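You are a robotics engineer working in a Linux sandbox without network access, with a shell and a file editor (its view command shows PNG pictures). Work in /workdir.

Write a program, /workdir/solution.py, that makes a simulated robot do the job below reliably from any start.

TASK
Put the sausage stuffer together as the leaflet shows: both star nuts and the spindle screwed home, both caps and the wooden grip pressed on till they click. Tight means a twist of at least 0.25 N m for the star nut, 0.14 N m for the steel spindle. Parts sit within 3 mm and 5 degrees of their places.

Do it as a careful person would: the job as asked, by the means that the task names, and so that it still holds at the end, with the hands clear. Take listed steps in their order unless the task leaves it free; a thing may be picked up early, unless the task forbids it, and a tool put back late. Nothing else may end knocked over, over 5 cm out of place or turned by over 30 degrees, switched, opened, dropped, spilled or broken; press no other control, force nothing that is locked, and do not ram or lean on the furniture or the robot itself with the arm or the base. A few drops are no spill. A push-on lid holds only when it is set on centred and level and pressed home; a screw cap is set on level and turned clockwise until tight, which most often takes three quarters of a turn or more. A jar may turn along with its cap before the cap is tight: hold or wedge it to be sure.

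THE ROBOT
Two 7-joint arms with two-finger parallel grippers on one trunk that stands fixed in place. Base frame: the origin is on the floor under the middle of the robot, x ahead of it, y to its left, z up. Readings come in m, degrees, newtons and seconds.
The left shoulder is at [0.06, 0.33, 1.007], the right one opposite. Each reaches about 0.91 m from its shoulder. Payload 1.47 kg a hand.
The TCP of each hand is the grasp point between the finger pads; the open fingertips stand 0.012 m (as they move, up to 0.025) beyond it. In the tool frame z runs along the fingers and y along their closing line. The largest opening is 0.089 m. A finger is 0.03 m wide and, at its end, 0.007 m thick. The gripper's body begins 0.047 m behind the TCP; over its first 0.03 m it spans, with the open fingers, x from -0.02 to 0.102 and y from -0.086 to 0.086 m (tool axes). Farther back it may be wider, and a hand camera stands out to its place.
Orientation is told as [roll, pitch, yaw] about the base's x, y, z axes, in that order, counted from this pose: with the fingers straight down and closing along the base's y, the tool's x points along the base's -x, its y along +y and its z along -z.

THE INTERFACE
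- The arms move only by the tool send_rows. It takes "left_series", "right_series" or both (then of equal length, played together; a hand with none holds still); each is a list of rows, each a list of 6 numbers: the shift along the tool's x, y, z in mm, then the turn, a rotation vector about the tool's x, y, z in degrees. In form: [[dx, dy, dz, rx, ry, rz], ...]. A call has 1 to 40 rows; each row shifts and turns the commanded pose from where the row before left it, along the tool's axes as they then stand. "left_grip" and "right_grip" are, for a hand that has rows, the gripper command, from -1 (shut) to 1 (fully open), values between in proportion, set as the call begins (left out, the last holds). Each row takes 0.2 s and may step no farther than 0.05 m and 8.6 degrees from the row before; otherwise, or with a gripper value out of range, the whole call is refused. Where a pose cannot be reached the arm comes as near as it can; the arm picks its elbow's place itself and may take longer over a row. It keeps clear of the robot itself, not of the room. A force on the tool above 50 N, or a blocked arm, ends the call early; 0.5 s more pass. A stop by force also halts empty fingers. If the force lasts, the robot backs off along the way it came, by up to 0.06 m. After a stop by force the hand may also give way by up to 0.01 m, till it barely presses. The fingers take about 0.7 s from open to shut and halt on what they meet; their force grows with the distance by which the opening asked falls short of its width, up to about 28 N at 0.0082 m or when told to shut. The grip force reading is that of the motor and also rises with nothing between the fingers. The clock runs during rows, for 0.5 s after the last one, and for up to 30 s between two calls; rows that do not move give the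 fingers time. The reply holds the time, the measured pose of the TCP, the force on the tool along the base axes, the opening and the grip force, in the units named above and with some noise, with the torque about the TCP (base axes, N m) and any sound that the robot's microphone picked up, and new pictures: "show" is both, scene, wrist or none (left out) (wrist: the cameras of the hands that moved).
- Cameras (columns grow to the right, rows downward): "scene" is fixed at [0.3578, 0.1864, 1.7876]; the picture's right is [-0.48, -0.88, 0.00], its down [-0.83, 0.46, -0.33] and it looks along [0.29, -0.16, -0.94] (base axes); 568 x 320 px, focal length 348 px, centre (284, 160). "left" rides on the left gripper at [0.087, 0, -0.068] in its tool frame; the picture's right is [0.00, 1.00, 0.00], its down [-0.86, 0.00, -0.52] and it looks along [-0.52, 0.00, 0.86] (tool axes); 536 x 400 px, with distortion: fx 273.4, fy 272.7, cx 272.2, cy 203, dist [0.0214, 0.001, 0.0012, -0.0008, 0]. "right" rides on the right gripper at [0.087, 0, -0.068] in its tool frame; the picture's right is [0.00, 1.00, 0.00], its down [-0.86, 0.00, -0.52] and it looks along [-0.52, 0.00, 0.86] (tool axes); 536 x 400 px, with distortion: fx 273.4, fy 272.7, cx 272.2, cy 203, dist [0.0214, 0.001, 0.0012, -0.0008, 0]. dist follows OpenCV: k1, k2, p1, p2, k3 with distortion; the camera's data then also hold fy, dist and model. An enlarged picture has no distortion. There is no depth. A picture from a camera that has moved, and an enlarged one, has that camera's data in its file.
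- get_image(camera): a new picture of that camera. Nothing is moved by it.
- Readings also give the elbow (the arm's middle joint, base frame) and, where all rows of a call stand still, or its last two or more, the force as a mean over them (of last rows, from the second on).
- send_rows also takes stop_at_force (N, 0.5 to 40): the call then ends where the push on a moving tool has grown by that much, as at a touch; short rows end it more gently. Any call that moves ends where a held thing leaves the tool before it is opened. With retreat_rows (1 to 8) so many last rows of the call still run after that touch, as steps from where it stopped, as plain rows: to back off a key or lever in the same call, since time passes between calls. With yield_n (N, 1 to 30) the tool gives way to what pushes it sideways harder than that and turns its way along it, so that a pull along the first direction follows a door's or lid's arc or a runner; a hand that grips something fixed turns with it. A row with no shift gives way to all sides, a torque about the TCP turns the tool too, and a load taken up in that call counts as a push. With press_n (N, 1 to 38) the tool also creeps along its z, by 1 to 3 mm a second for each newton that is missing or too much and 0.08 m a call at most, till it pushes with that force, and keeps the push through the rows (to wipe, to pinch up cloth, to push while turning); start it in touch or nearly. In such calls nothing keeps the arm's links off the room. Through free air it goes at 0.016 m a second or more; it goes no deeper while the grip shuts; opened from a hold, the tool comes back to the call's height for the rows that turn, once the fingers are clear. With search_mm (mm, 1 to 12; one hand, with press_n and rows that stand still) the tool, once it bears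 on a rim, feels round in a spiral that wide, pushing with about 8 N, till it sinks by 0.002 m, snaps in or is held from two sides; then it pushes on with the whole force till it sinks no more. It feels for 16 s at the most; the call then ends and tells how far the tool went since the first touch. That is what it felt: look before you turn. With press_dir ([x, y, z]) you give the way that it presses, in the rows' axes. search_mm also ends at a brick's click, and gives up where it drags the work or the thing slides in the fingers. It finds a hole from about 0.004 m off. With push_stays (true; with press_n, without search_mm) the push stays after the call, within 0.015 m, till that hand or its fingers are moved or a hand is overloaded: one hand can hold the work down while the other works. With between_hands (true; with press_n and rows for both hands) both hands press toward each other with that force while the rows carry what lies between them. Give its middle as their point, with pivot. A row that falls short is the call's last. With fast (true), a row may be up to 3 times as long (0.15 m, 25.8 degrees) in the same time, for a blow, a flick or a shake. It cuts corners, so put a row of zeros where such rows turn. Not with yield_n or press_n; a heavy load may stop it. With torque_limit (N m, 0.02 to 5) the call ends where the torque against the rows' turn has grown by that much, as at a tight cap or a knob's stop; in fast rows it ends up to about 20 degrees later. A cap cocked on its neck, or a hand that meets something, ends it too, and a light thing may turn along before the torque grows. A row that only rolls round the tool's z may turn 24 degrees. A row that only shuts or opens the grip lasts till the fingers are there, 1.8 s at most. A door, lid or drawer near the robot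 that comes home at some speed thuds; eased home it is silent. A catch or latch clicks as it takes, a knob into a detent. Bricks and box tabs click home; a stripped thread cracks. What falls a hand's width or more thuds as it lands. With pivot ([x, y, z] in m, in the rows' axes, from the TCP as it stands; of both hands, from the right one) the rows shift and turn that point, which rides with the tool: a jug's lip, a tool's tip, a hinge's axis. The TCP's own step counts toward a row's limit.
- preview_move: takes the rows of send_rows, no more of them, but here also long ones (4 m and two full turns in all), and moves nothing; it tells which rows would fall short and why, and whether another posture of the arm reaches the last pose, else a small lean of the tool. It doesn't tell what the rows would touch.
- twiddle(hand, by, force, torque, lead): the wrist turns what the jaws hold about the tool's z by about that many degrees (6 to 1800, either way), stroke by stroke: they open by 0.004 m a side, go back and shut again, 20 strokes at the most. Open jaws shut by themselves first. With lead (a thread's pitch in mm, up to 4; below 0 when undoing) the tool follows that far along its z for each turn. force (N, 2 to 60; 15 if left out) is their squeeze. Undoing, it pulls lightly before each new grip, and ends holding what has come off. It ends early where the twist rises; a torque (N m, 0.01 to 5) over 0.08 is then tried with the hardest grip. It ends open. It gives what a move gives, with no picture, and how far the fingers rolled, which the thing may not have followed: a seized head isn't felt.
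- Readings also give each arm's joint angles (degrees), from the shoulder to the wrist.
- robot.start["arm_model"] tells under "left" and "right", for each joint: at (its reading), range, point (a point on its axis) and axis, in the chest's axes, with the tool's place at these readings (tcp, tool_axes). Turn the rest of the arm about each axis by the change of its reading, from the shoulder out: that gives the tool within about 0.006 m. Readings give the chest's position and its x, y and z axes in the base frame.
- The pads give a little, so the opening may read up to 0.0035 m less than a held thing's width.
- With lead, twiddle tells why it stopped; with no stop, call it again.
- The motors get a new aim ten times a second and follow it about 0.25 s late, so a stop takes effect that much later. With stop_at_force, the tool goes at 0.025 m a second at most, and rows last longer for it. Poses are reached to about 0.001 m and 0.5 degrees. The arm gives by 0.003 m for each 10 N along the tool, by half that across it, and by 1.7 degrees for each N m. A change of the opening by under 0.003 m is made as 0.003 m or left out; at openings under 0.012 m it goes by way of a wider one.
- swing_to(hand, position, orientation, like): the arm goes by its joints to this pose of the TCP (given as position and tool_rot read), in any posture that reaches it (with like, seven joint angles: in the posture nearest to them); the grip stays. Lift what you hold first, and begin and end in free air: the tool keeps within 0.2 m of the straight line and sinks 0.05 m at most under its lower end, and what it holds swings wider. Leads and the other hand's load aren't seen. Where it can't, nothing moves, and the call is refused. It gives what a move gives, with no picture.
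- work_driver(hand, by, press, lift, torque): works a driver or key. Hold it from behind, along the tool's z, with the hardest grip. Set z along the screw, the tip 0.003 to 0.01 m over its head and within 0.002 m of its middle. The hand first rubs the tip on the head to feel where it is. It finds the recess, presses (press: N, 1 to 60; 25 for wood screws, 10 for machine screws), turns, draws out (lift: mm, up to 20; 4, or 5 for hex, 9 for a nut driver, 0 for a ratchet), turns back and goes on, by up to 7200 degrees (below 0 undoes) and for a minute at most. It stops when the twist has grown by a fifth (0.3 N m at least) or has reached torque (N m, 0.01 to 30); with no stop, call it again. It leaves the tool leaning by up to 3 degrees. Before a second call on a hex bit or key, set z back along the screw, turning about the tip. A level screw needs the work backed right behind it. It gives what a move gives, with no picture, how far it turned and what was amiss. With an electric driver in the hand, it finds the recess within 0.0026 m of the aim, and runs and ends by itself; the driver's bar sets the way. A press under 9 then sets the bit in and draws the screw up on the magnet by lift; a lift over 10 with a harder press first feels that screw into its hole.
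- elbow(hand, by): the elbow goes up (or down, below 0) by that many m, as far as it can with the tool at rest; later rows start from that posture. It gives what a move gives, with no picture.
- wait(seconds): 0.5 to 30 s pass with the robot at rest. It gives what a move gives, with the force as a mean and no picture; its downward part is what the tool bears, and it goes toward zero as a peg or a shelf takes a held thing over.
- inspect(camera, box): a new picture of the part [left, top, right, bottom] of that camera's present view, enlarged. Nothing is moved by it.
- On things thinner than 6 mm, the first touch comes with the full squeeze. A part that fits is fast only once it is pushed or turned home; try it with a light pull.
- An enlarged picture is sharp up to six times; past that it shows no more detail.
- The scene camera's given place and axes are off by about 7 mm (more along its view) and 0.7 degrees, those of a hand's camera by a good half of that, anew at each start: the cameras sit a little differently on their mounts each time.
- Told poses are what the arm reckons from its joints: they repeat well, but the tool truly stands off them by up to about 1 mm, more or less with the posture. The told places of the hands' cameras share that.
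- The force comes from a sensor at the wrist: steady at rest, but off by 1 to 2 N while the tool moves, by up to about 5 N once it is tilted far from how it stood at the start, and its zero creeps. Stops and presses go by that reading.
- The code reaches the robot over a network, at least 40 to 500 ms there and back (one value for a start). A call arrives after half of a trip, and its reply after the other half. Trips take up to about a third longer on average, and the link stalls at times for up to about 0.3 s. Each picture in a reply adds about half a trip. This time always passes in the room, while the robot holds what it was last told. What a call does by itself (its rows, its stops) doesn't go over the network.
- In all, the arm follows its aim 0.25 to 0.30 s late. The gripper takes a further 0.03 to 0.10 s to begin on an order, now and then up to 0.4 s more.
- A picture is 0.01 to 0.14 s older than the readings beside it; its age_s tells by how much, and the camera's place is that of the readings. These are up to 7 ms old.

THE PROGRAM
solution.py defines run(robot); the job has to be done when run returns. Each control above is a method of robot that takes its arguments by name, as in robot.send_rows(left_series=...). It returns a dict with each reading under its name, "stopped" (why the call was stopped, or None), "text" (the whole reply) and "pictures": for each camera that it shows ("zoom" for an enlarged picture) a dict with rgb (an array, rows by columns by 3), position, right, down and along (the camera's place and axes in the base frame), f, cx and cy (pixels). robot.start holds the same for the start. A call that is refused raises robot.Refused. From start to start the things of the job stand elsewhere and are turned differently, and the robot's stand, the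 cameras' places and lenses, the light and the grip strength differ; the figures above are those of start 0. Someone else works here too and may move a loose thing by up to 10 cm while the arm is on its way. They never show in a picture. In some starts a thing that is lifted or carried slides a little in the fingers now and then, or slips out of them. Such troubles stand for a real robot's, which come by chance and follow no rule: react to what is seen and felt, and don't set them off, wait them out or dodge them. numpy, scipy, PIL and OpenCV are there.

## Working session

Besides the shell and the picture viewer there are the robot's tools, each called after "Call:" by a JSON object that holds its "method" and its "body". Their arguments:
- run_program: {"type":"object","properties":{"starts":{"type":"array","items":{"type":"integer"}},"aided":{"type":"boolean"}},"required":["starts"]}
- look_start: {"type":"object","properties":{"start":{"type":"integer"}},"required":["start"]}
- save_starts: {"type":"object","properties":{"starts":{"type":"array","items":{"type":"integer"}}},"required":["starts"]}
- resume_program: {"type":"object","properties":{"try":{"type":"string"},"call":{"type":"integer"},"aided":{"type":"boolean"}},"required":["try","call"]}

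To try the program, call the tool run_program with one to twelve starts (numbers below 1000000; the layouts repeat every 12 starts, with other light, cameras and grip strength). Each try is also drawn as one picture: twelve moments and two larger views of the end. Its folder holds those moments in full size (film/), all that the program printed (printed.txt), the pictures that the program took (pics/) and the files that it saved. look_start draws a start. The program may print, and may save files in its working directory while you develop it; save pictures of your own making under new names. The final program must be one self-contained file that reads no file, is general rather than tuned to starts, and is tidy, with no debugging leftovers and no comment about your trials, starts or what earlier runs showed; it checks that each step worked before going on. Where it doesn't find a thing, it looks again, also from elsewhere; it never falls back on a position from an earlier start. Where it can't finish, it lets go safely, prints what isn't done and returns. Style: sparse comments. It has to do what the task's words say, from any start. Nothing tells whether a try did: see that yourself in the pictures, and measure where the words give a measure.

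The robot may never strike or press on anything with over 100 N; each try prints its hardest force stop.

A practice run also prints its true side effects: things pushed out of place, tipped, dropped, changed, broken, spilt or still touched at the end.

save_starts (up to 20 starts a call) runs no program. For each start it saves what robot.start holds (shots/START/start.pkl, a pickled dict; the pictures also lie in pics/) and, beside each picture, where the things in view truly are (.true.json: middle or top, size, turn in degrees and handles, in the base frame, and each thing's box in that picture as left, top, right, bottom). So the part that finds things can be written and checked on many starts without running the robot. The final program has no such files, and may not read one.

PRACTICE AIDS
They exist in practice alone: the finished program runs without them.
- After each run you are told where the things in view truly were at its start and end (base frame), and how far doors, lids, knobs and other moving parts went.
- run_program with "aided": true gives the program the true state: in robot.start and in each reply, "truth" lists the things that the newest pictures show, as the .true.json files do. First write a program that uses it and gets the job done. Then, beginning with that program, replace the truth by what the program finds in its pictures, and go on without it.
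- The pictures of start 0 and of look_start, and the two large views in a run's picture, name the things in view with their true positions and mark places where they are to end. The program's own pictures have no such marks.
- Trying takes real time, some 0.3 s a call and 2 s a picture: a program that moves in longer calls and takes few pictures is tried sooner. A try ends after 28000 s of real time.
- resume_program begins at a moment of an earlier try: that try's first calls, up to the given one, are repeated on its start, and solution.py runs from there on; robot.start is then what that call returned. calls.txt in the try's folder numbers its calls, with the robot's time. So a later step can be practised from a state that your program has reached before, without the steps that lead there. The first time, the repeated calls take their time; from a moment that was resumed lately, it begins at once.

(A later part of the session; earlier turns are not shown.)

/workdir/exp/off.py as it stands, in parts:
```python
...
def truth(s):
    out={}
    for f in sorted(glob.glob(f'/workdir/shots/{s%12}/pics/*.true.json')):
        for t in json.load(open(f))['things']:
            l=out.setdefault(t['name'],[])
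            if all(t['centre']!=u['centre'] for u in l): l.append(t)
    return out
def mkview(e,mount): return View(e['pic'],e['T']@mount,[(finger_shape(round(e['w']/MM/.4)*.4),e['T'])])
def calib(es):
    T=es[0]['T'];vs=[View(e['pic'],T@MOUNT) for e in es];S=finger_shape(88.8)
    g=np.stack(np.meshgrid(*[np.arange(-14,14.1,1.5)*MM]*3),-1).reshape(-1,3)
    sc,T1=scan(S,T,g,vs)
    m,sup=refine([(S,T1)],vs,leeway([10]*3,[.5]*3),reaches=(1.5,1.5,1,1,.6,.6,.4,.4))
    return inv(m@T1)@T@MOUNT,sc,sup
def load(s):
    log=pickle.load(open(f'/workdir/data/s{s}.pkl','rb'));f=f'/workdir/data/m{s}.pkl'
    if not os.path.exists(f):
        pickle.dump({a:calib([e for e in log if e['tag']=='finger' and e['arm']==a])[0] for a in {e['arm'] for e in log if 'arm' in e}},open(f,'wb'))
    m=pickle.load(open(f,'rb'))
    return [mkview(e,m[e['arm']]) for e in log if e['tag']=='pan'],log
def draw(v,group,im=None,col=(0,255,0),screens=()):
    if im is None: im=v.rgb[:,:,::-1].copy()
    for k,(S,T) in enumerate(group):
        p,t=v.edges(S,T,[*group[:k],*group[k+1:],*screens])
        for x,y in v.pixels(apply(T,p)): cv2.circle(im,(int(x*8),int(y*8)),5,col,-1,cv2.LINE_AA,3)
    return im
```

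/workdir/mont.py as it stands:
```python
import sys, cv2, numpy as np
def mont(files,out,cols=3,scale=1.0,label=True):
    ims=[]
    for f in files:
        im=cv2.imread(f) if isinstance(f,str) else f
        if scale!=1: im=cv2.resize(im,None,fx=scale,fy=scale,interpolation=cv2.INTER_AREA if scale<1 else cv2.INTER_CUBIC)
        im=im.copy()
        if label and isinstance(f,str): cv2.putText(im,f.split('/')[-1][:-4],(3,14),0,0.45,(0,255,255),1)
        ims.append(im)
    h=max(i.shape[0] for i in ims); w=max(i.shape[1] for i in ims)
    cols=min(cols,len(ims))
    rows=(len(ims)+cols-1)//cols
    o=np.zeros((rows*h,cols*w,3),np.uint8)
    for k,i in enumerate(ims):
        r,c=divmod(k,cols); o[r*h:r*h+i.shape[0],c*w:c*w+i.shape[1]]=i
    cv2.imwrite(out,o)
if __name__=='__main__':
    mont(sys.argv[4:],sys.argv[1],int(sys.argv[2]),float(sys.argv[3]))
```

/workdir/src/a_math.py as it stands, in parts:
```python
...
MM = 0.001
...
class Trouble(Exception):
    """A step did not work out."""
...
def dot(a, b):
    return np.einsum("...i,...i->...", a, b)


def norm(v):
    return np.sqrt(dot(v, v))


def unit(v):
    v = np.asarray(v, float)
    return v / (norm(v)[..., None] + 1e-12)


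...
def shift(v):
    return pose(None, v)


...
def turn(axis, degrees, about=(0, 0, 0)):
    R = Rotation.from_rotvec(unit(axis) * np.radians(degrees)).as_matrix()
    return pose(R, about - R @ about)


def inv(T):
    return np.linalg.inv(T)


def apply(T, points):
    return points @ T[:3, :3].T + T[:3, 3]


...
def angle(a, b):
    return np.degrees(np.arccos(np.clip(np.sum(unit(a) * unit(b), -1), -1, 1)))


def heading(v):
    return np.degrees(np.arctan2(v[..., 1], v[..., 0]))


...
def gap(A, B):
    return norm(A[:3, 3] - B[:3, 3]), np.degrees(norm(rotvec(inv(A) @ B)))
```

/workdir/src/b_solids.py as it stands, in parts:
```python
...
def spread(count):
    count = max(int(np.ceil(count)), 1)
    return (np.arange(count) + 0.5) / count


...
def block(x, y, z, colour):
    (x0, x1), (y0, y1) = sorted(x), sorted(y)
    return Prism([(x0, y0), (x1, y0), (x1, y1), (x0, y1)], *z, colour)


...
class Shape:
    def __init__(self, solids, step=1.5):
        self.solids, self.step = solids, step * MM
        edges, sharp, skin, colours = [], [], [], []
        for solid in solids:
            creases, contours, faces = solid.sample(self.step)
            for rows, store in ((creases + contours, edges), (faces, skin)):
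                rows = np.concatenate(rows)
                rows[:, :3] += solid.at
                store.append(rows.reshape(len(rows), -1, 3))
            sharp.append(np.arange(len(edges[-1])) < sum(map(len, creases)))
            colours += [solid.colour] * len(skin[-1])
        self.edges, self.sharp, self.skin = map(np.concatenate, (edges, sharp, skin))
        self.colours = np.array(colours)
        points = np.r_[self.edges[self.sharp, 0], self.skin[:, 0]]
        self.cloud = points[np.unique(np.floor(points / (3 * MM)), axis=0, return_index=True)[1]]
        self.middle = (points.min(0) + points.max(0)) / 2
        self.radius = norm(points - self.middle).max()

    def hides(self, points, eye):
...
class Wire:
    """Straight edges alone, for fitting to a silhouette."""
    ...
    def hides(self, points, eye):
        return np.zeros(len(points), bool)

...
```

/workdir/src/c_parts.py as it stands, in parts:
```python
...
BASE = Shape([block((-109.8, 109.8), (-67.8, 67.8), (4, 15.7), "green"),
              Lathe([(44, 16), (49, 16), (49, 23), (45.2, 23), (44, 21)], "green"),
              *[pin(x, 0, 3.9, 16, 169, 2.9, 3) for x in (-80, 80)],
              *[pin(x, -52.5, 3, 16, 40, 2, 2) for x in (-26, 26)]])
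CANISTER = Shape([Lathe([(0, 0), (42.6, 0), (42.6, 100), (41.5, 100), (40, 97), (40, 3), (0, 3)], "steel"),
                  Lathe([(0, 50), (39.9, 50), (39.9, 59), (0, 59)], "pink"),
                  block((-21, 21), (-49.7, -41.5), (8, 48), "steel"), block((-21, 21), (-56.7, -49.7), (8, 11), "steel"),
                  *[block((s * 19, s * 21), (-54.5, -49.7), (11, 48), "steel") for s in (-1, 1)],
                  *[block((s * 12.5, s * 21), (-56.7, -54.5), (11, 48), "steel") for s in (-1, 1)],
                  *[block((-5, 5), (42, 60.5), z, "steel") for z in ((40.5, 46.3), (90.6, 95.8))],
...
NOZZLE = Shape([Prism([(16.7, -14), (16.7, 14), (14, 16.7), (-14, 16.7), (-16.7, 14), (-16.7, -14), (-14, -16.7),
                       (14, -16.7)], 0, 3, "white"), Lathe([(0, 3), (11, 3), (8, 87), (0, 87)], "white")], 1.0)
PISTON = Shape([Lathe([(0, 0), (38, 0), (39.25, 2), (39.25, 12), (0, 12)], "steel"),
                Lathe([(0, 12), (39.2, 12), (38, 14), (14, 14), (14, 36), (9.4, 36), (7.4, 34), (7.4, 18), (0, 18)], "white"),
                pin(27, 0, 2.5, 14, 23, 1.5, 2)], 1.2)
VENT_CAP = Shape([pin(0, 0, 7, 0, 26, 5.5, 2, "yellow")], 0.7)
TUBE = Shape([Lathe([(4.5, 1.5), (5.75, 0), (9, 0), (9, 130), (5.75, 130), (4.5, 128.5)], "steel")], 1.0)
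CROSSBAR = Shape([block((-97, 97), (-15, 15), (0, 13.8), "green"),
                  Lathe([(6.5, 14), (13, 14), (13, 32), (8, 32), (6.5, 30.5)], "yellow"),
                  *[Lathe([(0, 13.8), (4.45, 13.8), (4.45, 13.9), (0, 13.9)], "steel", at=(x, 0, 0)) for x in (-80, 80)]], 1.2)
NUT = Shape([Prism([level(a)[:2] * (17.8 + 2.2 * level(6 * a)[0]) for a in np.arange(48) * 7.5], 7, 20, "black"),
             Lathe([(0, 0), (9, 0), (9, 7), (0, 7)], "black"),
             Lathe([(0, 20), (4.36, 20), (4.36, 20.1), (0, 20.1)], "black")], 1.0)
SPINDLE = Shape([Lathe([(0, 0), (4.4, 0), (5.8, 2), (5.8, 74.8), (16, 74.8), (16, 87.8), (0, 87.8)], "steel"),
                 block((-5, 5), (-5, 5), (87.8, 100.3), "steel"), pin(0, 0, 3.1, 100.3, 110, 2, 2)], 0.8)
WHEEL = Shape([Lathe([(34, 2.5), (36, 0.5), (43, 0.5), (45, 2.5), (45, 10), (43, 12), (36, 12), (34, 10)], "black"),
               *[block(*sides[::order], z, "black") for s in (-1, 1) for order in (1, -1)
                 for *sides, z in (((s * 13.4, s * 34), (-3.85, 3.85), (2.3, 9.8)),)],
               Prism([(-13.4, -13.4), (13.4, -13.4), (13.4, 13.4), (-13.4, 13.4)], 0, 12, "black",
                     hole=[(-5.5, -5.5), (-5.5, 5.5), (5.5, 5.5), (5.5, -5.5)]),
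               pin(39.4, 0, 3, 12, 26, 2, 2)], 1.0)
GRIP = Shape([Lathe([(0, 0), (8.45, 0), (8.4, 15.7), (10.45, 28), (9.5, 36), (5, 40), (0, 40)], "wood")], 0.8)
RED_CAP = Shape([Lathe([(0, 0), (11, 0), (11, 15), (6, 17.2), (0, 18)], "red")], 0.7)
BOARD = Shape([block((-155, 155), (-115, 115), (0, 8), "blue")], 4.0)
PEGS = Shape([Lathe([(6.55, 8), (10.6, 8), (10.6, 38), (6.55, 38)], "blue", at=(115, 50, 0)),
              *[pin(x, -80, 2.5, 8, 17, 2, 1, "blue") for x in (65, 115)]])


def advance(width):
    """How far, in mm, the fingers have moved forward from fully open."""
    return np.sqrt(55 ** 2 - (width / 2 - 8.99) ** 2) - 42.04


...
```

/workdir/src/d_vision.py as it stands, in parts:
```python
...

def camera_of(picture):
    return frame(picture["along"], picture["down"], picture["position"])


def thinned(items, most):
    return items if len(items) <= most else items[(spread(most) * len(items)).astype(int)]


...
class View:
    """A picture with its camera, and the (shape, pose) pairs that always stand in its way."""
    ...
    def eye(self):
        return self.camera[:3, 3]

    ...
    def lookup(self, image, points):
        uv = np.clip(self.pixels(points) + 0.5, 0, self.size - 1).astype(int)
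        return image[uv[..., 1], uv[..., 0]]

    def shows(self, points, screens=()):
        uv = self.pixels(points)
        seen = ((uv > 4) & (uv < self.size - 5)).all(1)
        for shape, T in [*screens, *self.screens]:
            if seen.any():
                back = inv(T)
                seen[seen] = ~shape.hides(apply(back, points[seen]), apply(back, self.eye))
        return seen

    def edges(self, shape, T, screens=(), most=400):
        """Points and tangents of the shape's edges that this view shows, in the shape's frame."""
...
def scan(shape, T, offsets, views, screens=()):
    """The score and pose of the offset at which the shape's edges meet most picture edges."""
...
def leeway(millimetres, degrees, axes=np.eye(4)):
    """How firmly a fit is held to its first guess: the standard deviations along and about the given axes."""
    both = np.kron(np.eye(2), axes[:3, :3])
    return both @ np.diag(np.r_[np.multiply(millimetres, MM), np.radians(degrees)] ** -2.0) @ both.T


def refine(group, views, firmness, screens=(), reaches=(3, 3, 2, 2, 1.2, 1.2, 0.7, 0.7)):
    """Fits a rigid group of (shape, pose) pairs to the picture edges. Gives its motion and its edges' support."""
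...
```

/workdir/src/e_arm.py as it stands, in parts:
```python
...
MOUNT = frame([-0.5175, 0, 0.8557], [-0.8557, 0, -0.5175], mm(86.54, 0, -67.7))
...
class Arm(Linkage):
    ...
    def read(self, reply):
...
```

```bash
cd /workdir && cat > exp/t4.py <<'EOF'
exec(open('/workdir/exp/off.py').read())
marks={'stuffer base':[(0,0,16),(90,50,16),(-90,-50,16)],'green crossbar':[(50,0,14),(-50,0,14)],'filled canister':[(0,-10,59)],'white piston':[(0,25,14),(0,-25,14),(11.5,0,36)],'white nozzle':[(0,0,17)],
'star nut':[(11,0,20),(-11,0,20)],'black handwheel':[(0,39,12),(9,9,12)],'yellow vent cap':[(0,0,20)],'red wheel cap':[(0,0,9)],'wooden grip':[(0,0,28)],'spacer tube':[(7.4,0,130),(-7.4,0,130)],'steel spindle':[(0,0,55)],'press parts board':[(-130,90,8),(90,20,8)],'table':0}
R={k:[] for k in marks}
for s in range(12):
    vs,log=load(s);tr=truth(s)
    for v in vs:
        if s==8 and v in vs[3:]: continue
        im=cv2.GaussianBlur(v.rgb.astype(np.float32),(0,0),1.2)+4
        blue=(im[...,2]>1.3*im[...,0])&(im[...,2]>60)&(im[...,2]>1.1*im[...,1]);ref=np.median(im[blue],0)
        wood=(im[...,0]>1.5*im[...,2])&(im[...,0]>90);w=np.median(im[wood],0)
        if v is vs[1]: print(s,ref,w,np.log(w/ref))
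        im=im/np.sqrt(ref*w)*[120,123,111]
        R['table']+=list(thinned(im[wood],50))
        for n,ms in marks.items():
            for t in tr.get(n,[]):
                T=shift(t['centre'])@turn(Z,t['yaw'])@shift([0,0,-t['size'][2]/2]);p=apply(T,np.array(ms)*MM);p=p[v.shows(p)]
                R[n]+=list(v.lookup(im,p))
for n,c in R.items():
    c=np.log(np.array(c));f=np.c_[c[:,0]-c[:,1],c[:,2]-c[:,1],c.max(1)]
    print(f'{n:18s}',len(c),*np.percentile(f,[3,15,50,85,97],axis=0).T)
EOF
time python3 exp/t4.py
```

```text
0 [103.48 126.13 144.99] [171.67 136.75  94.2 ] [ 0.51  0.08 -0.43]
1 [ 94.33 119.19 148.97] [156.57 131.58  97.88] [ 0.51  0.1  -0.42]
2 [122.93 154.56 179.98] [199.   165.68 116.76] [ 0.48  0.07 -0.43]
3 [115.95 142.34 170.89] [190.59 155.66 111.67] [ 0.5   0.09 -0.43]
4 [ 96.49 122.94 147.75] [156.93 131.22  94.52] [ 0.49  0.07 -0.45]
5 [ 92.16 113.25 131.87] [149.93 121.06  83.53] [ 0.49  0.07 -0.46]
6 [102.48 125.   147.09] [166.63 134.32  93.72] [ 0.49  0.07 -0.45]
7 [ 84.85 106.62 127.32] [141.13 115.98  81.95] [ 0.51  0.08 -0.44]
8 [ 97.74 120.3  134.29] [162.95 130.56  85.56] [ 0.51  0.08 -0.45]
9 [110.86 138.   163.11] [164.63 137.63  99.08] [ 0.4 -0.  -0.5]
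10 [ 92.02 115.96 147.54] [153.14 127.18  96.32] [ 0.51  0.09 -0.43]
11 [104.34 130.94 156.4 ] [169.23 139.56  99.55] [ 0.48  0.06 -0.45]
stuffer base       144 [-0.43 -0.4  -0.36 -0.28 -0.2 ] [-0.23 -0.21 -0.2  -0.17 -0.14] [4.44 4.48 4.57 4.65 4.75]
green crossbar     87 [-0.39 -0.35 -0.29 -0.26 -0.24] [-0.21 -0.2  -0.17 -0.14 -0.13] [4.49 4.53 4.59 4.63 4.68]
filled canister    24 [0.29 0.33 0.38 0.45 0.48] [-0.13 -0.12 -0.11 -0.1  -0.09] [4.9  4.91 4.97 5.03 5.09]
white piston       81 [-0.02  0.01  0.02  0.03  0.04] [-0.1  -0.09 -0.08 -0.06 -0.02] [5.06 5.24 5.31 5.36 5.44]
white nozzle       17 [-0.    0.02  0.03  0.04  0.04] [-0.11 -0.1  -0.08 -0.07 -0.01] [5.17 5.22 5.28 5.33 5.33]
star nut           183 [-0.02 -0.01  0.    0.02  0.03] [-0.06 -0.05 -0.01  0.    0.01] [3.94 4.03 4.34 4.52 4.55]
black handwheel    33 [-0.02 -0.01  0.01  0.02  0.02] [-0.03 -0.02 -0.01  0.    0.02] [3.94 4.06 4.19 4.3  4.4 ]
yellow vent cap    41 [0.19 0.2  0.22 0.24 0.25] [-1.42 -1.33 -1.05 -0.89 -0.79] [5.17 5.27 5.29 5.33 5.37]
red wheel cap      43 [0.64 0.77 0.83 0.92 0.95] [-0.2  -0.18 -0.14 -0.12 -0.11] [4.99 5.01 5.08 5.12 5.16]
wooden grip        40 [0.23 0.25 0.28 0.29 0.31] [-0.54 -0.52 -0.48 -0.43 -0.34] [4.91 5.01 5.08 5.14 5.21]
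spacer tube        165 [-0.03 -0.02  0.    0.05  0.09] [-0.16 -0.1  -0.03 -0.01  0.01] [4.8  4.94 5.05 5.15 5.2 ]
steel spindle      37 [-0.04 -0.02  0.    0.02  0.03] [-0.08 -0.05 -0.04 -0.    0.01] [4.41 4.57 4.65 4.78 5.08]
press parts board  92 [-0.26 -0.26 -0.24 -0.21  0.  ] [-0.04  0.14  0.16  0.17  0.18] [4.33 4.7  4.94 5.01 5.05]
table              2900 [0.15 0.16 0.18 0.21 0.23] [-0.41 -0.39 -0.36 -0.33 -0.29] [4.75 4.94 5.03 5.11 5.17]
real	0m3.942s
user	0m3.934s
sys	0m0.208s
```

```bash
cd /workdir && cat > exp/t5.py <<'EOF'
exec(open('/workdir/exp/off.py').read())
ims=[]
for s in (3,11,8,1):
    log=pickle.load(open(f'data/s{s}.pkl','rb'));p=log[0]['pic'];v=View(p,camera_of(p));im=cv2.resize(v.rgb[:,:,::-1],None,fx=1.6,fy=1.6);im=(255*(im/255)**.6).astype(np.uint8)
    ims.append(im);print(s,v.eye)
mont(ims,'v/a.png',2,1)
EOF
python3 exp/t5.py
```

```text
3 [0.41 0.04 2.09]
11 [0.27 0.39 1.84]
8 [0.45 0.15 1.81]
1 [0.4  0.09 1.81]
```

View /workdir/v/a.png

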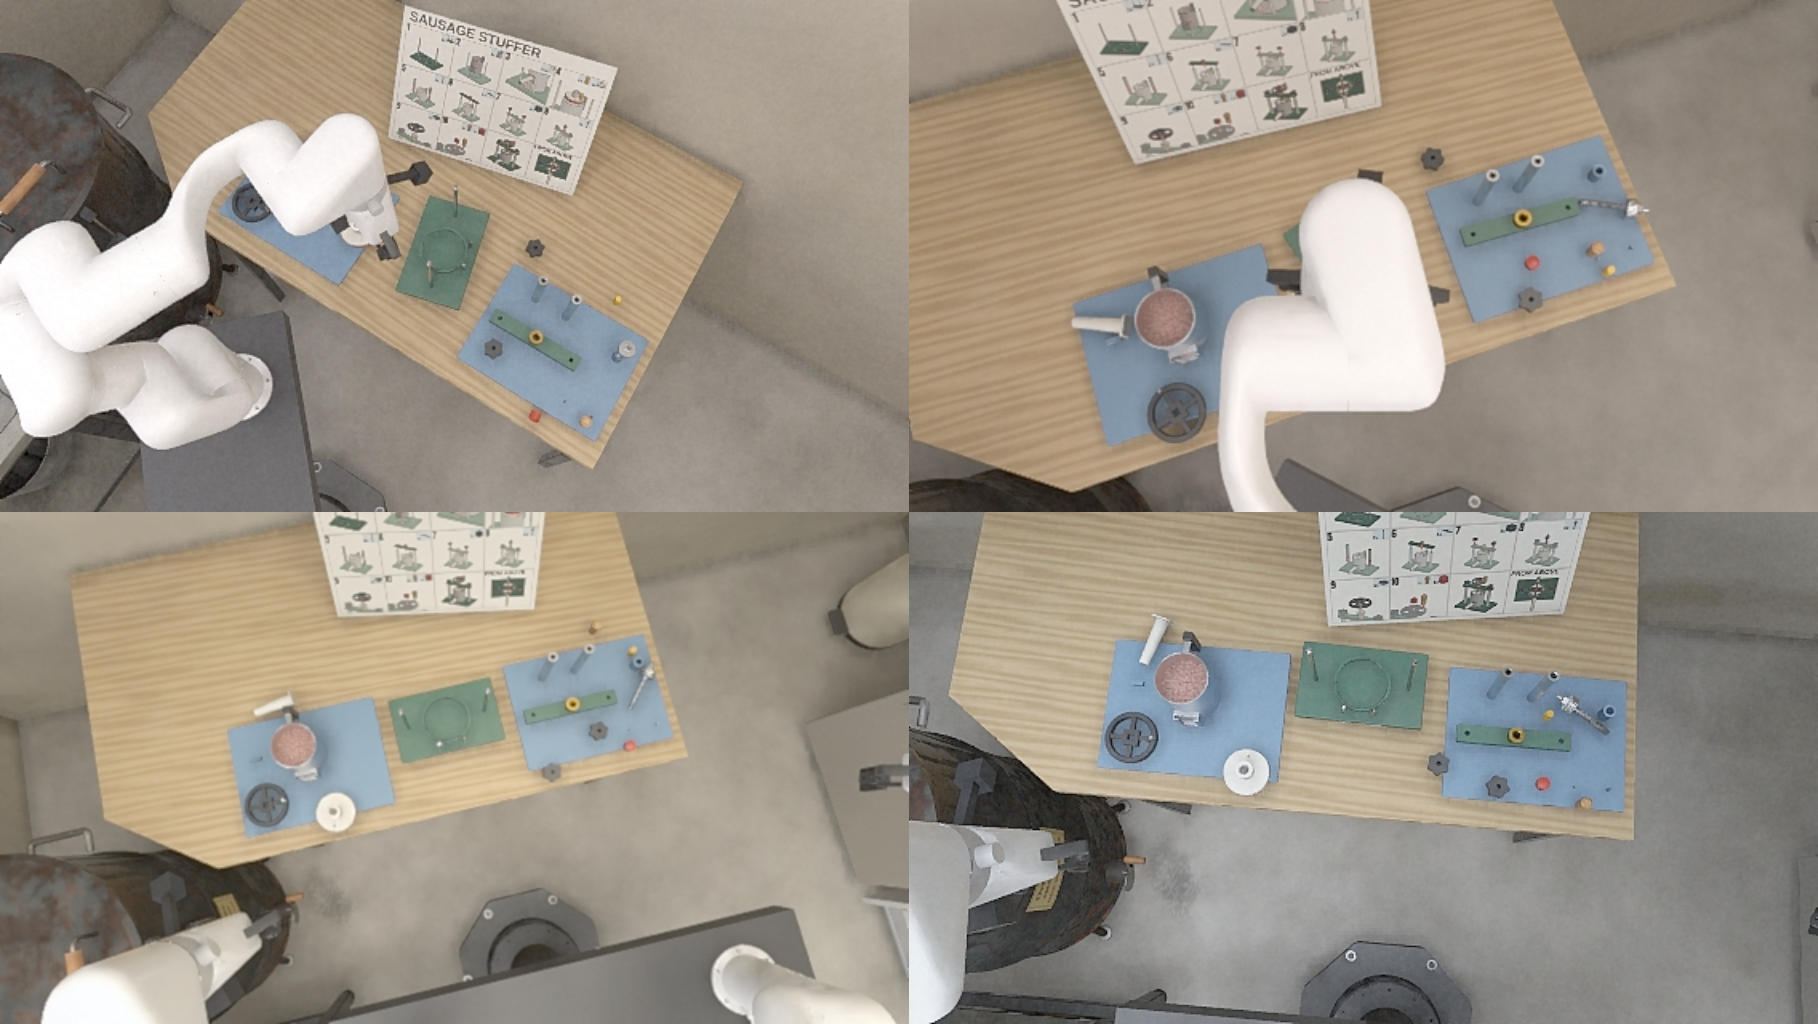

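```bash
cd /workdir && python3 - <<'EOF'
p='/workdir/src/c_parts.py';s=open(p).read()
i=s.index("def advance")
s=s[:i].rstrip('\n')+'''
FINGER_EDGES = Wire([np.multiply(line, [1, s, 1]) for s in (-1, 1) for line in (
    [(16.65, 51.0, -4), (16.65, 51.0, 8)], [(16.65, 50.2, 9.4), (16.65, 46.8, 9.4)],
    [(11, 44.4, 10.9), (-11, 44.4, 10.9)], [(-14, 44.3, 8), (-14, 44.3, -21)])])


class Part:
    """A part, how it looks and can lie (tilts in degrees), where it may be gripped, and its seats on other parts."""

    def __init__(self, name, shape, colour, folds, tilts=(0,), grips=(), seats=(), **fitting):
        self.name, self.shape, self.colour, self.folds = name, shape, colour, folds
        self.tilts, self.grips, self.seats, self.fitting = tilts, grips, seats, fitting
        self.parent = self.place = None

    @property
    def pose(self):
        return self.parent.pose @ self.place if self.parent else self.place

    @property
    def root(self):
        return self.parent.root if self.parent else self


def make_parts():
    return [Part("base", BASE, "green", 1), Part("canister", CANISTER, "pink", 1), Part("piston", PISTON, "white", 1),
            Part("crossbar", CROSSBAR, "green", 2), Part("handwheel", WHEEL, "black", 1),
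            Part("nozzle", NOZZLE, "white", 4, (90, 95.7, 0)), Part("nut", NUT, "black", 6), Part("nut", NUT, "black", 6),
            Part("tube", TUBE, "steel", 0, (0, 90)), Part("tube", TUBE, "steel", 0, (0, 90)),
            Part("spindle", SPINDLE, "steel", 4, (82.1, 0)), Part("red", RED_CAP, "red", 0, (0, 90)),
            Part("vent", VENT_CAP, "yellow", 0, (0, 90)), Part("grip", GRIP, "wood", 0, (0, 86))]


'''+s[i:]
open(p,'w').write(s)
p='/workdir/src/d_vision.py';s=open(p).read()
s=s.replace('''def camera_of''','''# Middle and spread of log(red / green), log(blue / green) and log(brightness), with the table's wood as the reference.
TABLE_TONE = np.array([153, 128, 89], np.float32)
TONES = {"green": ((-0.34, -0.19, 4.5), (0.13, 0.10, 0.5)), "pink": ((0.38, -0.11, 4.95), (0.12, 0.08, 0.4)),
         "white": ((0.02, -0.08, 5.32), (0.07, 0.10, 0.25)), "black": ((0.0, -0.01, 3.9), (0.10, 0.12, 0.75)),
         "yellow": ((0.24, -1.5, 5.1), (0.14, 0.80, 0.6)), "red": ((1.05, -0.14, 4.9), (0.50, 0.20, 0.7)),
         "wood": ((0.33, -0.58, 4.9), (0.11, 0.20, 0.5)), "steel": ((0.0, -0.04, 5.0), (0.09, 0.12, 0.7)),
         "blue": ((-0.24, 0.17, 4.85), (0.12, 0.12, 0.5))}


def camera_of''')
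s=s.replace('''    def shows(self''','''    def likeness(self, colour):
        """A picture of how well each pixel matches the colour, from 0 to 1."""
        if self.tones is None:
            soft = cv2.GaussianBlur(self.rgb.astype(np.float32), (0, 0), 0.8) + 4
            red, green, blue = soft.transpose(2, 0, 1)
            wood = soft[(red > 1.45 * blue) & (green > 1.15 * blue) & (red > 80)]
            soft *= TABLE_TONE / np.median(wood, 0) if len(wood) > 500 else 1
            self.tones = np.log(np.dstack([red / green, blue / green, soft.max(2)]))
        middle, scatter = np.array(TONES[colour], np.float32)
        away = (self.tones - middle) / scatter
        return 1 / (1 + np.square(dot(away * away, away * away)))

    def shows(self''')
open(p,'w').write(s)
EOF
cat > src/f_bench.py <<'EOF'
# ---------------------------------------------------------------- the bench

TABLE, BOARD_TOP = 0.720, 0.728
CELL, CORNER, CELLS = 1.5 * MM, np.array([-0.24, -0.66]), np.array([500, 880])


def lattice(*ranges):
    return np.stack(np.meshgrid(*ranges, indexing="ij"), -1).reshape(-1, len(ranges))


def disc(radius):
    span = np.arange(-int(radius), int(radius) + 1)
    return (np.hypot(span, span[:, None]) <= radius).astype(np.uint8)


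def raised(points, height):
    return np.c_[points[:, :2], np.broadcast_to(height, len(points))]


class Bench:
    """What is known of the table: its boards, the parts on it, and a relief of all their heights."""

    def __init__(self, origin, parts):
        self.origin, self.back, self.parts = origin, inv(origin), parts
        self.boards = []
        self.places = apply(origin, raised(CORNER + CELL * lattice(*map(np.arange, CELLS)), 0))
        self.floor = np.full(CELLS, TABLE, np.float32)
        self.fixed = self.floor.copy()

    def cells(self, points):
        index = np.clip((apply(self.back, points)[..., :2] - CORNER) / CELL + 0.5, 0, CELLS - 1).astype(int)
        return index[..., 0], index[..., 1]

    def group(self, part):
        return [(p.shape, p.pose) for p in sorted(self.parts, key=lambda p: p is not part) if p.root is part]

    def others(self, *parts):
        return [(p.shape, p.pose) for p in self.parts if p.root not in parts and p.root.place is not None]

    def heights(self, things):
        heights = self.fixed.copy()
        for shape, T in things:
            points = apply(T, shape.dense)
            np.maximum.at(heights, self.cells(points), points[:, 2].astype(np.float32))
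        return cv2.morphologyEx(heights, cv2.MORPH_CLOSE, None)

    def plan_view(self, views, colour, height, wanted):
        """For each cell of the table: how well the views agree that the colour is there at this height."""
        points = raised(self.places, cv2.dilate(self.floor, np.ones((15, 15))).ravel() + height)[wanted.ravel()]
        likes = np.array([view.lookup(view.likeness(colour), points) for view in views])
        likely = likes.max(0) > 0.2
        seen = np.array([view.shows(points[likely]) for view in views])
        plan = np.zeros(CELLS, np.float32)
        plan.flat[np.flatnonzero(wanted)[likely]] = (likes[:, likely] * seen).sum(0) / np.maximum(seen.sum(0), 1.5)
        return plan

    def guesses(self, part, views, wanted):
        """Poses at which the part's colour patch, seen from above, matches the views."""
        found = []
        for tilt in part.tilts:
            rest = turn(Y, tilt)
            rest[2, 3] = -apply(rest, part.shape.cloud)[:, 2].min()
            skin = part.shape.skin[(part.shape.colours == part.colour) & (part.shape.skin[:, 1] @ rest[2, :3] > 0.3)]
            top = apply(rest, skin[~part.shape.hides(skin[:, 0] + MM * skin[:, 1], 10 * rest[2, :3]), 0])
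            middle = top.mean(0)
            plan = self.plan_view(views, part.colour, middle[2], wanted)
            size = int(norm(top - middle).max() / CELL) + 5
            span = 360 if tilt else part.folds and 360 / part.folds
            for yaw in spread(span / np.clip(150 / size, 3, 15)) * span:
                patch = np.zeros((2 * size + 1, 2 * size + 1), np.float32)
                index = (apply(turn(Z, yaw), top - middle)[:, :2] / CELL + size + 0.5).astype(int)
                patch[index[:, 0], index[:, 1]] = 1
                patch = cv2.morphologyEx(patch, cv2.MORPH_CLOSE, disc(2))
                rim = cv2.dilate(patch, disc(4)) - cv2.dilate(patch, disc(1))
                match = cv2.filter2D(plan, -1, patch / patch.sum() - 0.8 * rim / rim.sum())
                for _ in range(3 if span else 10):
                    i, j = np.unravel_index(match.argmax(), CELLS)
                    spot = raised(self.places[[match.argmax()]], self.floor[i, j])[0]
                    found.append((match[i, j], pose(self.origin[:3, :3], spot) @ turn(Z, yaw) @ shift(-middle * [1, 1, 0]) @ rest))
                    match[max(i - 8, 0):i + 9, max(j - 8, 0):j + 9] = -1
        best = max(score for score, _ in found)
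        return [T for score, T in found if score > max(0.1, best * (0.6 if part.colour != "steel" else 0.35))]

    def rested(self, part, T, views, screens=()):
        """Fits a part, lying flat where that explains the views as well as any pose. Gives support and pose."""
        group = [(shape, T @ inv(part.pose) @ P) for shape, P in self.group(part)[1:]]

        def fitted(start, firmness):
            motion, support = refine([(part.shape, start), *[(s, start @ inv(T) @ P) for s, P in group]],
                                     views, firmness, screens)
            return support, motion @ start

        support, free = fitted(T, leeway([5, 5, 3], [5, 5, 10]))
        tilt = min(part.tilts, key=lambda t: abs(t - angle(free[:3, 2], Z)))
        flat = turn(np.cross(free[:3, 2], Z) + 1e-9 * X, angle(free[:3, 2], Z) - tilt, apply(free, part.shape.middle)) @ free
        lowest = apply(flat, part.shape.dense)[:, 2].min()
        flat[2, 3] += min(TABLE - lowest, BOARD_TOP - lowest, key=abs)
        flat_support, flat = fitted(flat, leeway([5, 5, 0.1], [0.02, 0.02, 10]))
        return (flat_support, flat) if flat_support > 0.9 * support else (support, free)

    def agreement(self, part, T, views, screens):
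        """The share of the part's visible surface that shows its colour."""
        skin = thinned(part.shape.skin[part.shape.colours == part.colour], 600)
        points, normals = apply(T, skin[:, 0] + 0.3 * MM * skin[:, 1]), skin[:, 1] @ T[:3, :3].T
        points = points[normals[:, 2] > (0.3 if part.colour == "steel" else -0.5)]
        likes = np.concatenate([view.lookup(view.likeness(part.colour), points[view.shows(points, [(part.shape, T), *screens])])
                                for view in views])
        return likes.sum() / (len(likes) + 1)

    def seek(self, part, views):
        """The best pose for a part among the cells that nothing known takes up, or None."""
        screens = self.others(part)
        taken = (self.heights(screens) > self.fixed + 2 * MM) | (self.fixed > (TABLE + MM if part.shape is BOARD else 0.78))
        offsets = lattice([-3, -1.5, 0, 1.5, 3], [-3, -1.5, 0, 1.5, 3], [-4, 0, 4, 8]) * MM

        def nearest(T):
            return sorted(views, key=lambda view: norm(view.eye - T[:3, 3]))[:3]

        trials = sorted((scan(part.shape, T, offsets, nearest(T)[:2]) for T in self.guesses(part, views, ~taken)),
                        key=lambda trial: -trial[0])
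        tried, results = [], [(0.0, None)]
        for _, T in trials:
            if len(tried) < 6 and all(np.greater(gap(T, other), (12 * MM, 20)).any() for other in tried):
                tried.append(T)
                support, T = self.rested(part, T, nearest(T), screens)
                results.append((support * np.sqrt(self.agreement(part, T, nearest(T), screens)), T))
        self.results = sorted(results, key=lambda result: -result[0])
        score, T = max(results, key=lambda result: result[0])
        return T if score > 0.15 else None

    def map_boards(self, views):
        for _ in range(2):
            T = self.seek(Part("board", BOARD, "blue", 2), views)
            if T is None:
                raise Trouble("a board was not found")
            self.boards.append(T if T[:3, 0] @ self.origin[:3, 1] < 0 else T @ turn(Z, 180))
            on_it = (np.abs(apply(inv(T), raised(self.places, TABLE))[:, :2]) < BOARD.cloud.max(0)[:2]).all(1)
            self.floor.flat[on_it] = self.fixed.flat[on_it] = BOARD_TOP
        self.boards.sort(key=lambda T: T[:3, 3] @ self.origin[:3, 1])
        self.fixed = self.heights(zip((PEGS, CRADLE), self.boards))


EOF
python3 - <<'EOF'
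p='/workdir/src/b_solids.py';s=open(p).read()
s=s.replace("        points = np.r_[self.edges[self.sharp, 0], self.skin[:, 0]]","        self.dense = points = np.r_[self.edges[self.sharp, 0], self.skin[:, 0]]")
open(p,'w').write(s)
p='/workdir/src/c_parts.py';s=open(p).read()
s=s.replace("FINGER_EDGES =","CRADLE = Shape([block((-113, -97), (27, 33), (8, 16), \"blue\")])\nFINGER_EDGES =")
open(p,'w').write(s)
p='/workdir/exp/off.py';s=open(p).read()
i=s.index('def calib');j=s.index('def load')
s=s[:i]+'''def calib(es):
    vs=[View(e['pic'],MOUNT) for e in es]
    g=lattice(np.arange(-15,15.1,1.5),np.arange(-15,15.1,1.5),np.arange(-28,28.1,2))@MOUNT[:3,:3].T*MM
    sc,T1=scan(FINGER_EDGES,np.eye(4),g,vs)
    m,sup=refine([(FINGER_EDGES,T1)],vs,leeway([10]*3,[1]*3),reaches=(1.5,1.5,1,1,.6,.6,.4,.4))
    return inv(m@T1)@MOUNT,sc,sup
NAMES=dict(base='stuffer base',canister='filled canister',piston='white piston',crossbar='green crossbar',handwheel='black handwheel',nozzle='white nozzle',nut='star nut',tube='spacer tube',spindle='steel spindle',red='red wheel cap',vent='yellow vent cap',grip='wooden grip')
def tname(p): return next(v for k,v in NAMES.items() if k in p.name)
def origin(s): return turn(Z,{3:45,11:45,5:-45}.get(s%12,0))+np.pad(np.array({3:[.4595,.4735],11:[.4595,.4735],5:[.5795,-.3535],0:[.66,.06]}.get(s%12,[.66,.11]))[:,None],((0,2),(3,0)))
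'''+s[j:]
open(p,'w').write(s)
EOF
rm data/m*.pkl
cat > exp/t6.py <<'EOF'
exec(open('/workdir/exp/off.py').read())
for s in map(int,sys.argv[1:]):
    vs,log=load(s);tr=truth(s);b=Bench(origin(s),make_parts());t=time.time()
    b.map_boards(vs);print(s,'boards',[T[:3,3]*1e3 for T in b.boards],f'{time.time()-t:.1f}s')
    for p in b.parts:
        t=time.time();p.place=b.seek(p,vs)
        if p.place is None: print(p.name,'NOT FOUND',b.results[0][0]);continue
        c=apply(p.pose,p.shape.middle);u=min(tr[tname(p)],key=lambda u:norm(c-u['centre']))
        alt=[r[0] for r in b.results if r[1] is not None and np.greater(gap(r[1],p.pose),(.01,20 if p.folds==1 else 999)).any()]
        print(f'{p.name:10s}',(c-u['centre'])*1e3,f"tilt {angle(p.pose[:3,2],Z):.0f}/{u['tilt']} yaw {(heading(p.pose[:3,0])-u['yaw']+180)%360-180:.0f} score {b.results[0][0]:.2f} alt {max(alt+[0]):.2f} {time.time()-t:.1f}s")
    cv2.imwrite('v/a.png',np.hstack([draw(v,b.others()+list(zip((PEGS,CRADLE),b.boards)))[100:600,150:950] for v in (vs[0],vs[-1])]))
EOF
export OMP_NUM_THREADS=1; time python3 exp/t6.py 0
```

```text
0 boards [array([ 658.8 , -235.16,  718.33]), array([658.2 , 355.79, 718.45])] 5.1s
base       [-1.31  0.25  0.19] tilt 0/0 yaw -0 score 0.49 alt 0.48 3.3s
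canister   [-1.74  0.32  0.  ] tilt 0/0 yaw -0 score 0.35 alt 0.23 3.0s
piston     [-1.8   0.55  0.53] tilt 9/9 yaw 1 score 0.48 alt 0.47 2.1s
crossbar   [-1.31  0.19  0.01] tilt 0/0 yaw -180 score 0.37 alt 0.16 1.3s
handwheel  [-1.56  0.58  0.12] tilt 0/0 yaw 0 score 0.44 alt 0.43 2.8s
nozzle     [-1.97 -0.08  0.7 ] tilt 96/6 yaw 84 score 0.41 alt 0.27 4.4s
nut        [-1.39 -0.03  0.12] tilt 0/0 yaw 120 score 0.43 alt 0.43 1.5s
nut        [-1.55 -0.1   0.08] tilt 0/0 yaw 120 score 0.43 alt 0.00 1.0s
tube       [173.94 263.21 -59.61] tilt 96/0 yaw 10 score 0.53 alt 0.48 4.1s
tube       [-1.17  0.59  0.17] tilt 0/0 yaw 104 score 0.47 alt 0.43 5.0s
spindle    [-4.48  2.09  0.11] tilt 82/82 yaw -95 score 0.26 alt 0.21 5.7s
red        [-1.53  0.17  0.34] tilt 79/86 yaw 104 score 0.30 alt 0.26 2.0s
vent       [-1.18  1.5   0.08] tilt 0/0 yaw -131 score 0.45 alt 0.17 1.8s
grip       [-0.98 -0.01  0.04] tilt 0/0 yaw -5 score 0.29 alt 0.00 1.6s
real	0m46.474s
user	0m45.808s
sys	0m0.334s
```

View /workdir/v/a.png

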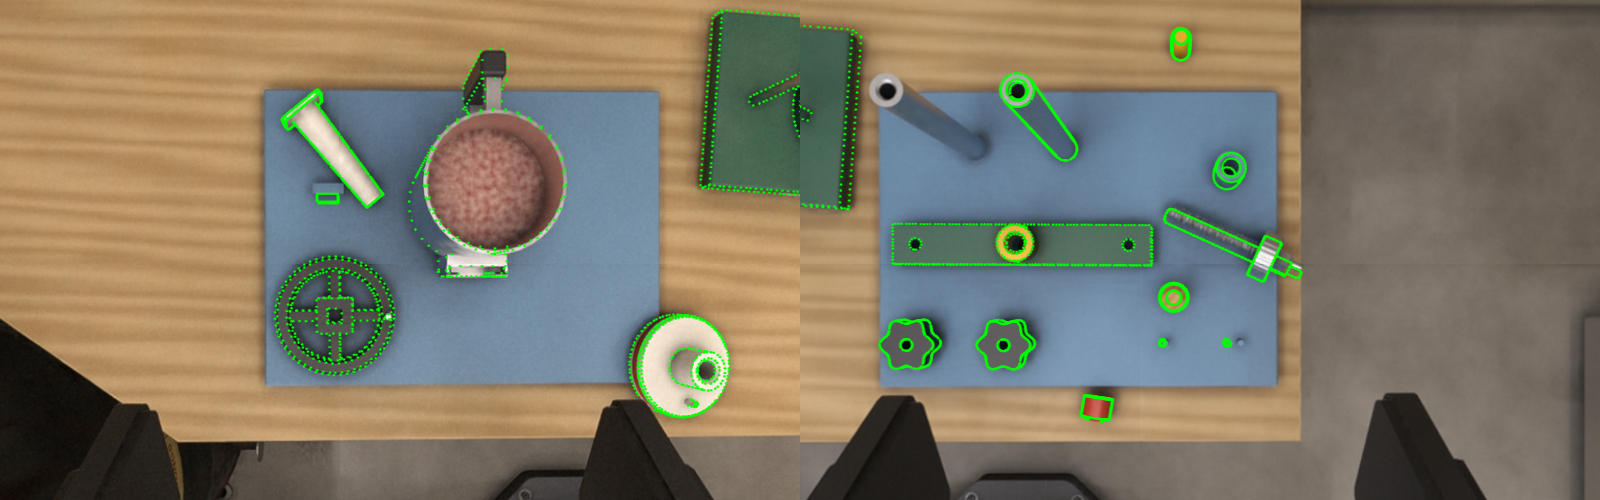

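```bash
cd /workdir && python3 - <<'EOF'
p='/workdir/src/f_bench.py';s=open(p).read()
s=s.rstrip('\n')+'''

    def map_leaflet(self, views):
        """Enters the standing leaflet as a ramp that rises behind the near edge of its white face."""
        flat = apply(self.back, self.places)[:, :2]
        behind = ((flat[:, 0] > 0.12) & (np.abs(flat[:, 1]) < 0.45)).reshape(CELLS)
        white = cv2.morphologyEx(np.uint8(self.plan_view(views, "white", 0, behind) > 0.25), cv2.MORPH_CLOSE, disc(5))
        for contour in cv2.findContours(white, cv2.RETR_EXTERNAL, cv2.CHAIN_APPROX_SIMPLE)[0]:
            hull = CORNER + CELL * cv2.approxPolyDP(cv2.convexHull(contour), 3, True)[:, 0, ::-1]
            a, b = max(zip(hull, np.roll(hull, -1, 0)), key=lambda side: side[1][1] - side[0][1])
            if norm(b - a) > 0.11:
                along = unit(b - a)
                depth = (flat - a) @ [along[1], -along[0]] + 5 * MM
                under = (depth > 0) & (np.abs((flat - (a + b) / 2) @ along) < max(0.43 - norm(b - a) / 2, 0.22))
                self.fixed.flat[under] = TABLE + np.minimum(0.02 + 1.4 * depth[under], 0.27)
        self.fixed.flat[(flat[:, 0] < -0.15) & (flat[:, 1] > 0.5)] = TABLE + 0.3


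'''
s=s.replace("(TABLE + MM if part.shape is BOARD else 0.78)","(TABLE + (MM if part.shape is BOARD else 0.019))")
s=s.replace("taken = (self.heights(screens) > self.fixed + 2 * MM) | (self.fixed > (TABLE + (MM if part.shape is BOARD else 0.019)))",
"taken = (self.heights(screens) > self.fixed + 2 * MM) | ((self.fixed > TABLE + MM) & ((self.floor < TABLE + MM) | (part.shape is BOARD)))")
s=s.replace("        return T if score > 0.15 else None","        return self.keyed(part, T, views, screens) if score > 0.15 else None")
s=s.replace('''    def agreement(''','''    def keyed(self, part, T, views, screens):
        """Turns a nearly symmetric part so that its pins lie where the views show them."""
        if not part.key:
            return T
        pins, count = part.key
        turned = [T @ turn(Z, 360 * k / count) for k in range(count)]
        self.keys = scores = [scan(pins, P, np.zeros((1, 3)), views, [(part.shape, P), *screens])[0] for P in turned]
        return turned[np.argmax(scores)]

    def agreement(''')
open(p,'w').write(s)
p='/workdir/src/c_parts.py';s=open(p).read()
s=s.replace("for x in (65, 115)","for x in (65, 125)").replace("block((-113, -97), (27, 33)","block((-115, -95), (35, 42)")
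s=s.replace("grips=(), seats=(), **fitting):","grips=(), seats=(), key=None, **fitting):").replace("        self.parent = self.place = None","        self.key = key and (Shape(shape.solids[-key[0]:], 0.7), key[1])\n        self.parent = self.place = None")
s=s.replace('BASE, "green", 1)','BASE, "green", 1, key=(2, 2))').replace('PISTON, "white", 1)','PISTON, "white", 1, key=(1, 90))').replace('WHEEL, "black", 1)','WHEEL, "black", 1, key=(1, 4))')
open(p,'w').write(s)
EOF
cat > exp/t6.py <<'EOF'
exec(open('/workdir/exp/off.py').read())
cv2.setNumThreads(1)
for s in map(int,sys.argv[1:]):
    vs,log=load(s);tr=truth(s);b=Bench(origin(s),make_parts());t=time.time()
    b.map_boards(vs);b.map_leaflet(vs);E=[];txt=''
    for p in b.parts:
        p.place=b.seek(p,vs)
        if p.place is None: txt+=f' {p.name} NOT FOUND {b.results[0][0]:.2f};';continue
        c=apply(p.pose,p.shape.middle);u=min(tr[tname(p)],key=lambda u:norm(c-u['centre']));e=(c-u['centre'])*1e3;E.append(e)
        alt=[r[0] for r in b.results if r[1] is not None and min(norm(apply(r[1],p.shape.middle)-w['centre']) for w in tr[tname(p)])>.008]
        tilt=angle(p.pose[:3,2],Z);tilt=abs(tilt-90) if 'noz' in p.name else tilt;yaw=(heading(p.pose[:3,0])-u['yaw']+180)%360-180
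        txt+=f' {p.name[:4]} {b.results[0][0]:.2f}'+(f'/{max(alt):.2f}' if alt else '')
        if p.key: txt+=f' key{max(b.keys):.2f}/{np.median(sorted(b.keys)[:-1]):.2f}'
        if norm(e-np.median(E,0))>1.8 or abs(tilt-u['tilt'])>2.5 or (p.folds==1 and abs(yaw)>3): txt+=f" <<{e} tilt {tilt:.0f}/{u['tilt']} yaw {yaw:.0f}>>"
        txt+=';'
    print(s,'bias',np.median(E,0),'board z',[round(T[2,3]*1e3,1).item() for T in b.boards],f'{time.time()-t:.0f}s',txt,flush=True)
    h=b.heights(b.others());cv2.imwrite(f'v/h{s}.png',cv2.applyColorMap(np.uint8(255*np.sqrt(np.clip((h-.72)/.3,0,1)))[::-1,::-1],cv2.COLORMAP_TURBO))
    pickle.dump(dict(origin=b.origin,floor=b.floor,fixed=b.fixed,boards=b.boards,places=[(p.name,p.place) for p in b.parts]),open(f'data/b{s}.pkl','wb'))
EOF
export OMP_NUM_THREADS=1; python3 exp/t6.py 0 2 3 4 > o1.txt 2>&1 & python3 exp/t6.py 5 7 8 11 > o2.txt 2>&1; wait; cat o1.txt o2.txt; python3 mont.py v/a.png 4 .5 v/h*.png
```

```text
0 bias [-1.41  0.28  0.12] board z [718.3, 718.4] 55s  base 0.49/0.24 key0.57/0.13; cani 0.35/0.23; pist 0.48 key0.57/0.05; cros 0.37/0.16; hand 0.44 key0.74/0.31; nozz 0.41/0.15; nut 0.43; nut 0.43; tube 0.47/0.30; tube 0.43/0.30; spin 0.29/0.29 <<[249.9  416.44  -7.86] tilt 82/82 yaw -4>>; red 0.30 <<[-1.53  0.17  0.34] tilt 79/86 yaw 104>>; vent 0.45; grip 0.29;
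2 bias [-0.5  -0.09  0.1 ] board z [719.9, 718.9] 53s  base 0.41/0.23 key0.58/0.13; cani 0.24/0.21; pist 0.37 key0.37/0.04 <<[-0.66  0.68  2.01] tilt 6/10 yaw 0>>; cros 0.33/0.22; hand 0.45 key0.67/0.35 <<[-1.75 -1.81  0.73] tilt 3/0 yaw 1>>; nozz 0.37/0.13 <<[-2.92 -1.84  0.77] tilt 6/6 yaw 101>>; nut 0.33/0.10; nut 0.33; tube 0.35/0.23; tube 0.35/0.23; spin 0.23/0.23 <<[139.13 367.91   0.13] tilt 82/82 yaw 70>>; red 0.33/0.17; vent 0.24 <<[-2.89  0.93  4.78] tilt 3/0 yaw 87>>; grip 0.20;
3 bias [-1.22  0.3  -0.01] board z [717.7, 718.4] 51s  base 0.42/0.20 key0.47/0.08; cani 0.19/0.15 <<[-3.34  6.35  0.  ] tilt 0/0 yaw -7>>; pist 0.51 key0.51/0.04; cros 0.35/0.22; hand 0.47 key0.74/0.15; nozz 0.46/0.22; nut 0.37 <<[-1.04  0.33  4.29] tilt 2/0 yaw 180>>; nut 0.32/0.08 <<[-2.09 -0.53  4.45] tilt 3/0 yaw 60>>; tube 0.49/0.49 <<[-154.95  400.55  -64.06] tilt 90/0 yaw -78>>; tube 0.41/0.31; spin 0.35/0.31 <<[ 0.75  0.38 -2.34] tilt 1/0 yaw 91>>; red 0.28 <<[-2.2   0.15 -0.78] tilt 80/86 yaw 96>>; vent 0.40/0.11; grip 0.22;
4 bias [-1.64 -0.09 -0.04] board z [718.1, 717.8] 47s  base 0.44/0.17 key0.46/0.11; cani 0.20/0.19 <<[ 2.67 -0.37 -0.01] tilt 0/0 yaw -0>>; pist 0.41 key0.52/0.05; cros 0.35/0.20; hand 0.38 key0.64/0.18; nozz 0.44/0.23 <<[-1.78 -0.24 -2.17] tilt 0/0 yaw -21>>; nut 0.38; nut 0.37; tube 0.43/0.16; tube 0.42/0.16; spin 0.28/0.28 <<[-1.88  3.3   7.88] tilt 82/76 yaw -48>>; red 0.36/0.15; vent 0.30/0.14; grip 0.20/0.11;
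5 bias [ 0.12  1.18 -0.  ] board z [717.4, 718.3] 58s  base 0.49/0.25 key0.47/0.08; cani 0.37/0.28; pist 0.49 key0.59/0.03; cros 0.34; hand 0.40 key0.71/0.27; nozz 0.38/0.16 <<[-0.27  0.96  1.25] tilt 6/17 yaw 24>>; nut 0.38/0.10; nut 0.35/0.12 <<[0.25 1.31 0.09] tilt 0/3 yaw -180>>; tube 0.40/0.28; tube 0.37/0.28; spin 0.24/0.13 <<[2.29 1.2  0.06] tilt 82/82 yaw -127>>; red 0.36/0.36 <<[ 0.1  -1.05 -8.02] tilt 0/0 yaw -109>>; vent 0.26/0.19; grip 0.19/0.07;
7 bias [-1.1  -0.4  -0.07] board z [717.8, 715.9] 53s  base 0.42/0.20 key0.52/0.14; cani 0.18/0.16 <<[ 4.57  0.94 -2.48] tilt 2/0 yaw -1>>; pist 0.46 key0.51/0.06 <<[-0.96 -1.17  0.09] tilt 0/0 yaw 2>>; cros 0.36/0.19; hand 0.41 key0.67/0.34; nozz 0.41/0.21 <<[-1.62 -0.86 -4.61] tilt 9/10 yaw 83>>; nut 0.36 <<[-0.86 -0.34  0.01] tilt 0/0 yaw -61>>; nut 0.32; tube 0.37/0.15; tube 0.36/0.15; spin 0.24/0.14; red 0.25 <<[-1.56 -1.02 -3.74] tilt 85/86 yaw -113>>; vent 0.30/0.10; grip 0.23;
8 bias [-1.06 -0.56  0.02] board z [719.9, 717.7] 50s  base 0.34/0.17 key0.50/0.06; cani 0.19/0.16 <<[-1.96 -5.38 -0.01] tilt 0/0 yaw -40>>; pist 0.41 key0.52/0.04; cros 0.22/0.13; hand 0.50 key0.75/0.32; nozz 0.27/0.14; nut 0.27 <<[ 0.89 -0.34  0.14] tilt 0/3 yaw 122>>; nut 0.24 <<[1.82 0.12 0.13] tilt 0/0 yaw -178>>; tube 0.29/0.11 <<[-0.87 -1.47 -1.98] tilt 0/0 yaw 86>>; tube 0.26/0.18 <<[-0.01 -1.16  4.  ] tilt 0/0 yaw 97>>; spin 0.21/0.21 <<[-0.16 -5.15 -7.85] tilt 82/82 yaw -137>>; red 0.24; vent 0.23/0.14 <<[-3.66  1.84  4.42] tilt 2/0 yaw -58>>; grip 0.16/0.16 <<[-7.03  2.57  7.99] tilt 0/0 yaw 8>>;
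11 bias [-1.43 -0.99  0.01] board z [717.6, 717.4] 46s  base 0.46/0.18 key0.57/0.10; cani 0.33/0.23; pist 0.47 key0.54/0.04; cros 0.43/0.21; hand 0.42 key0.67/0.18; nozz 0.40/0.21; nut 0.40/0.10; nut 0.39/0.10; tube 0.53/0.13; tube 0.49/0.13; spin 0.24/0.17 <<[-3.55 -1.    0.1 ] tilt 82/82 yaw -56>>; red 0.44; vent 0.31/0.09; grip 0.27;
```

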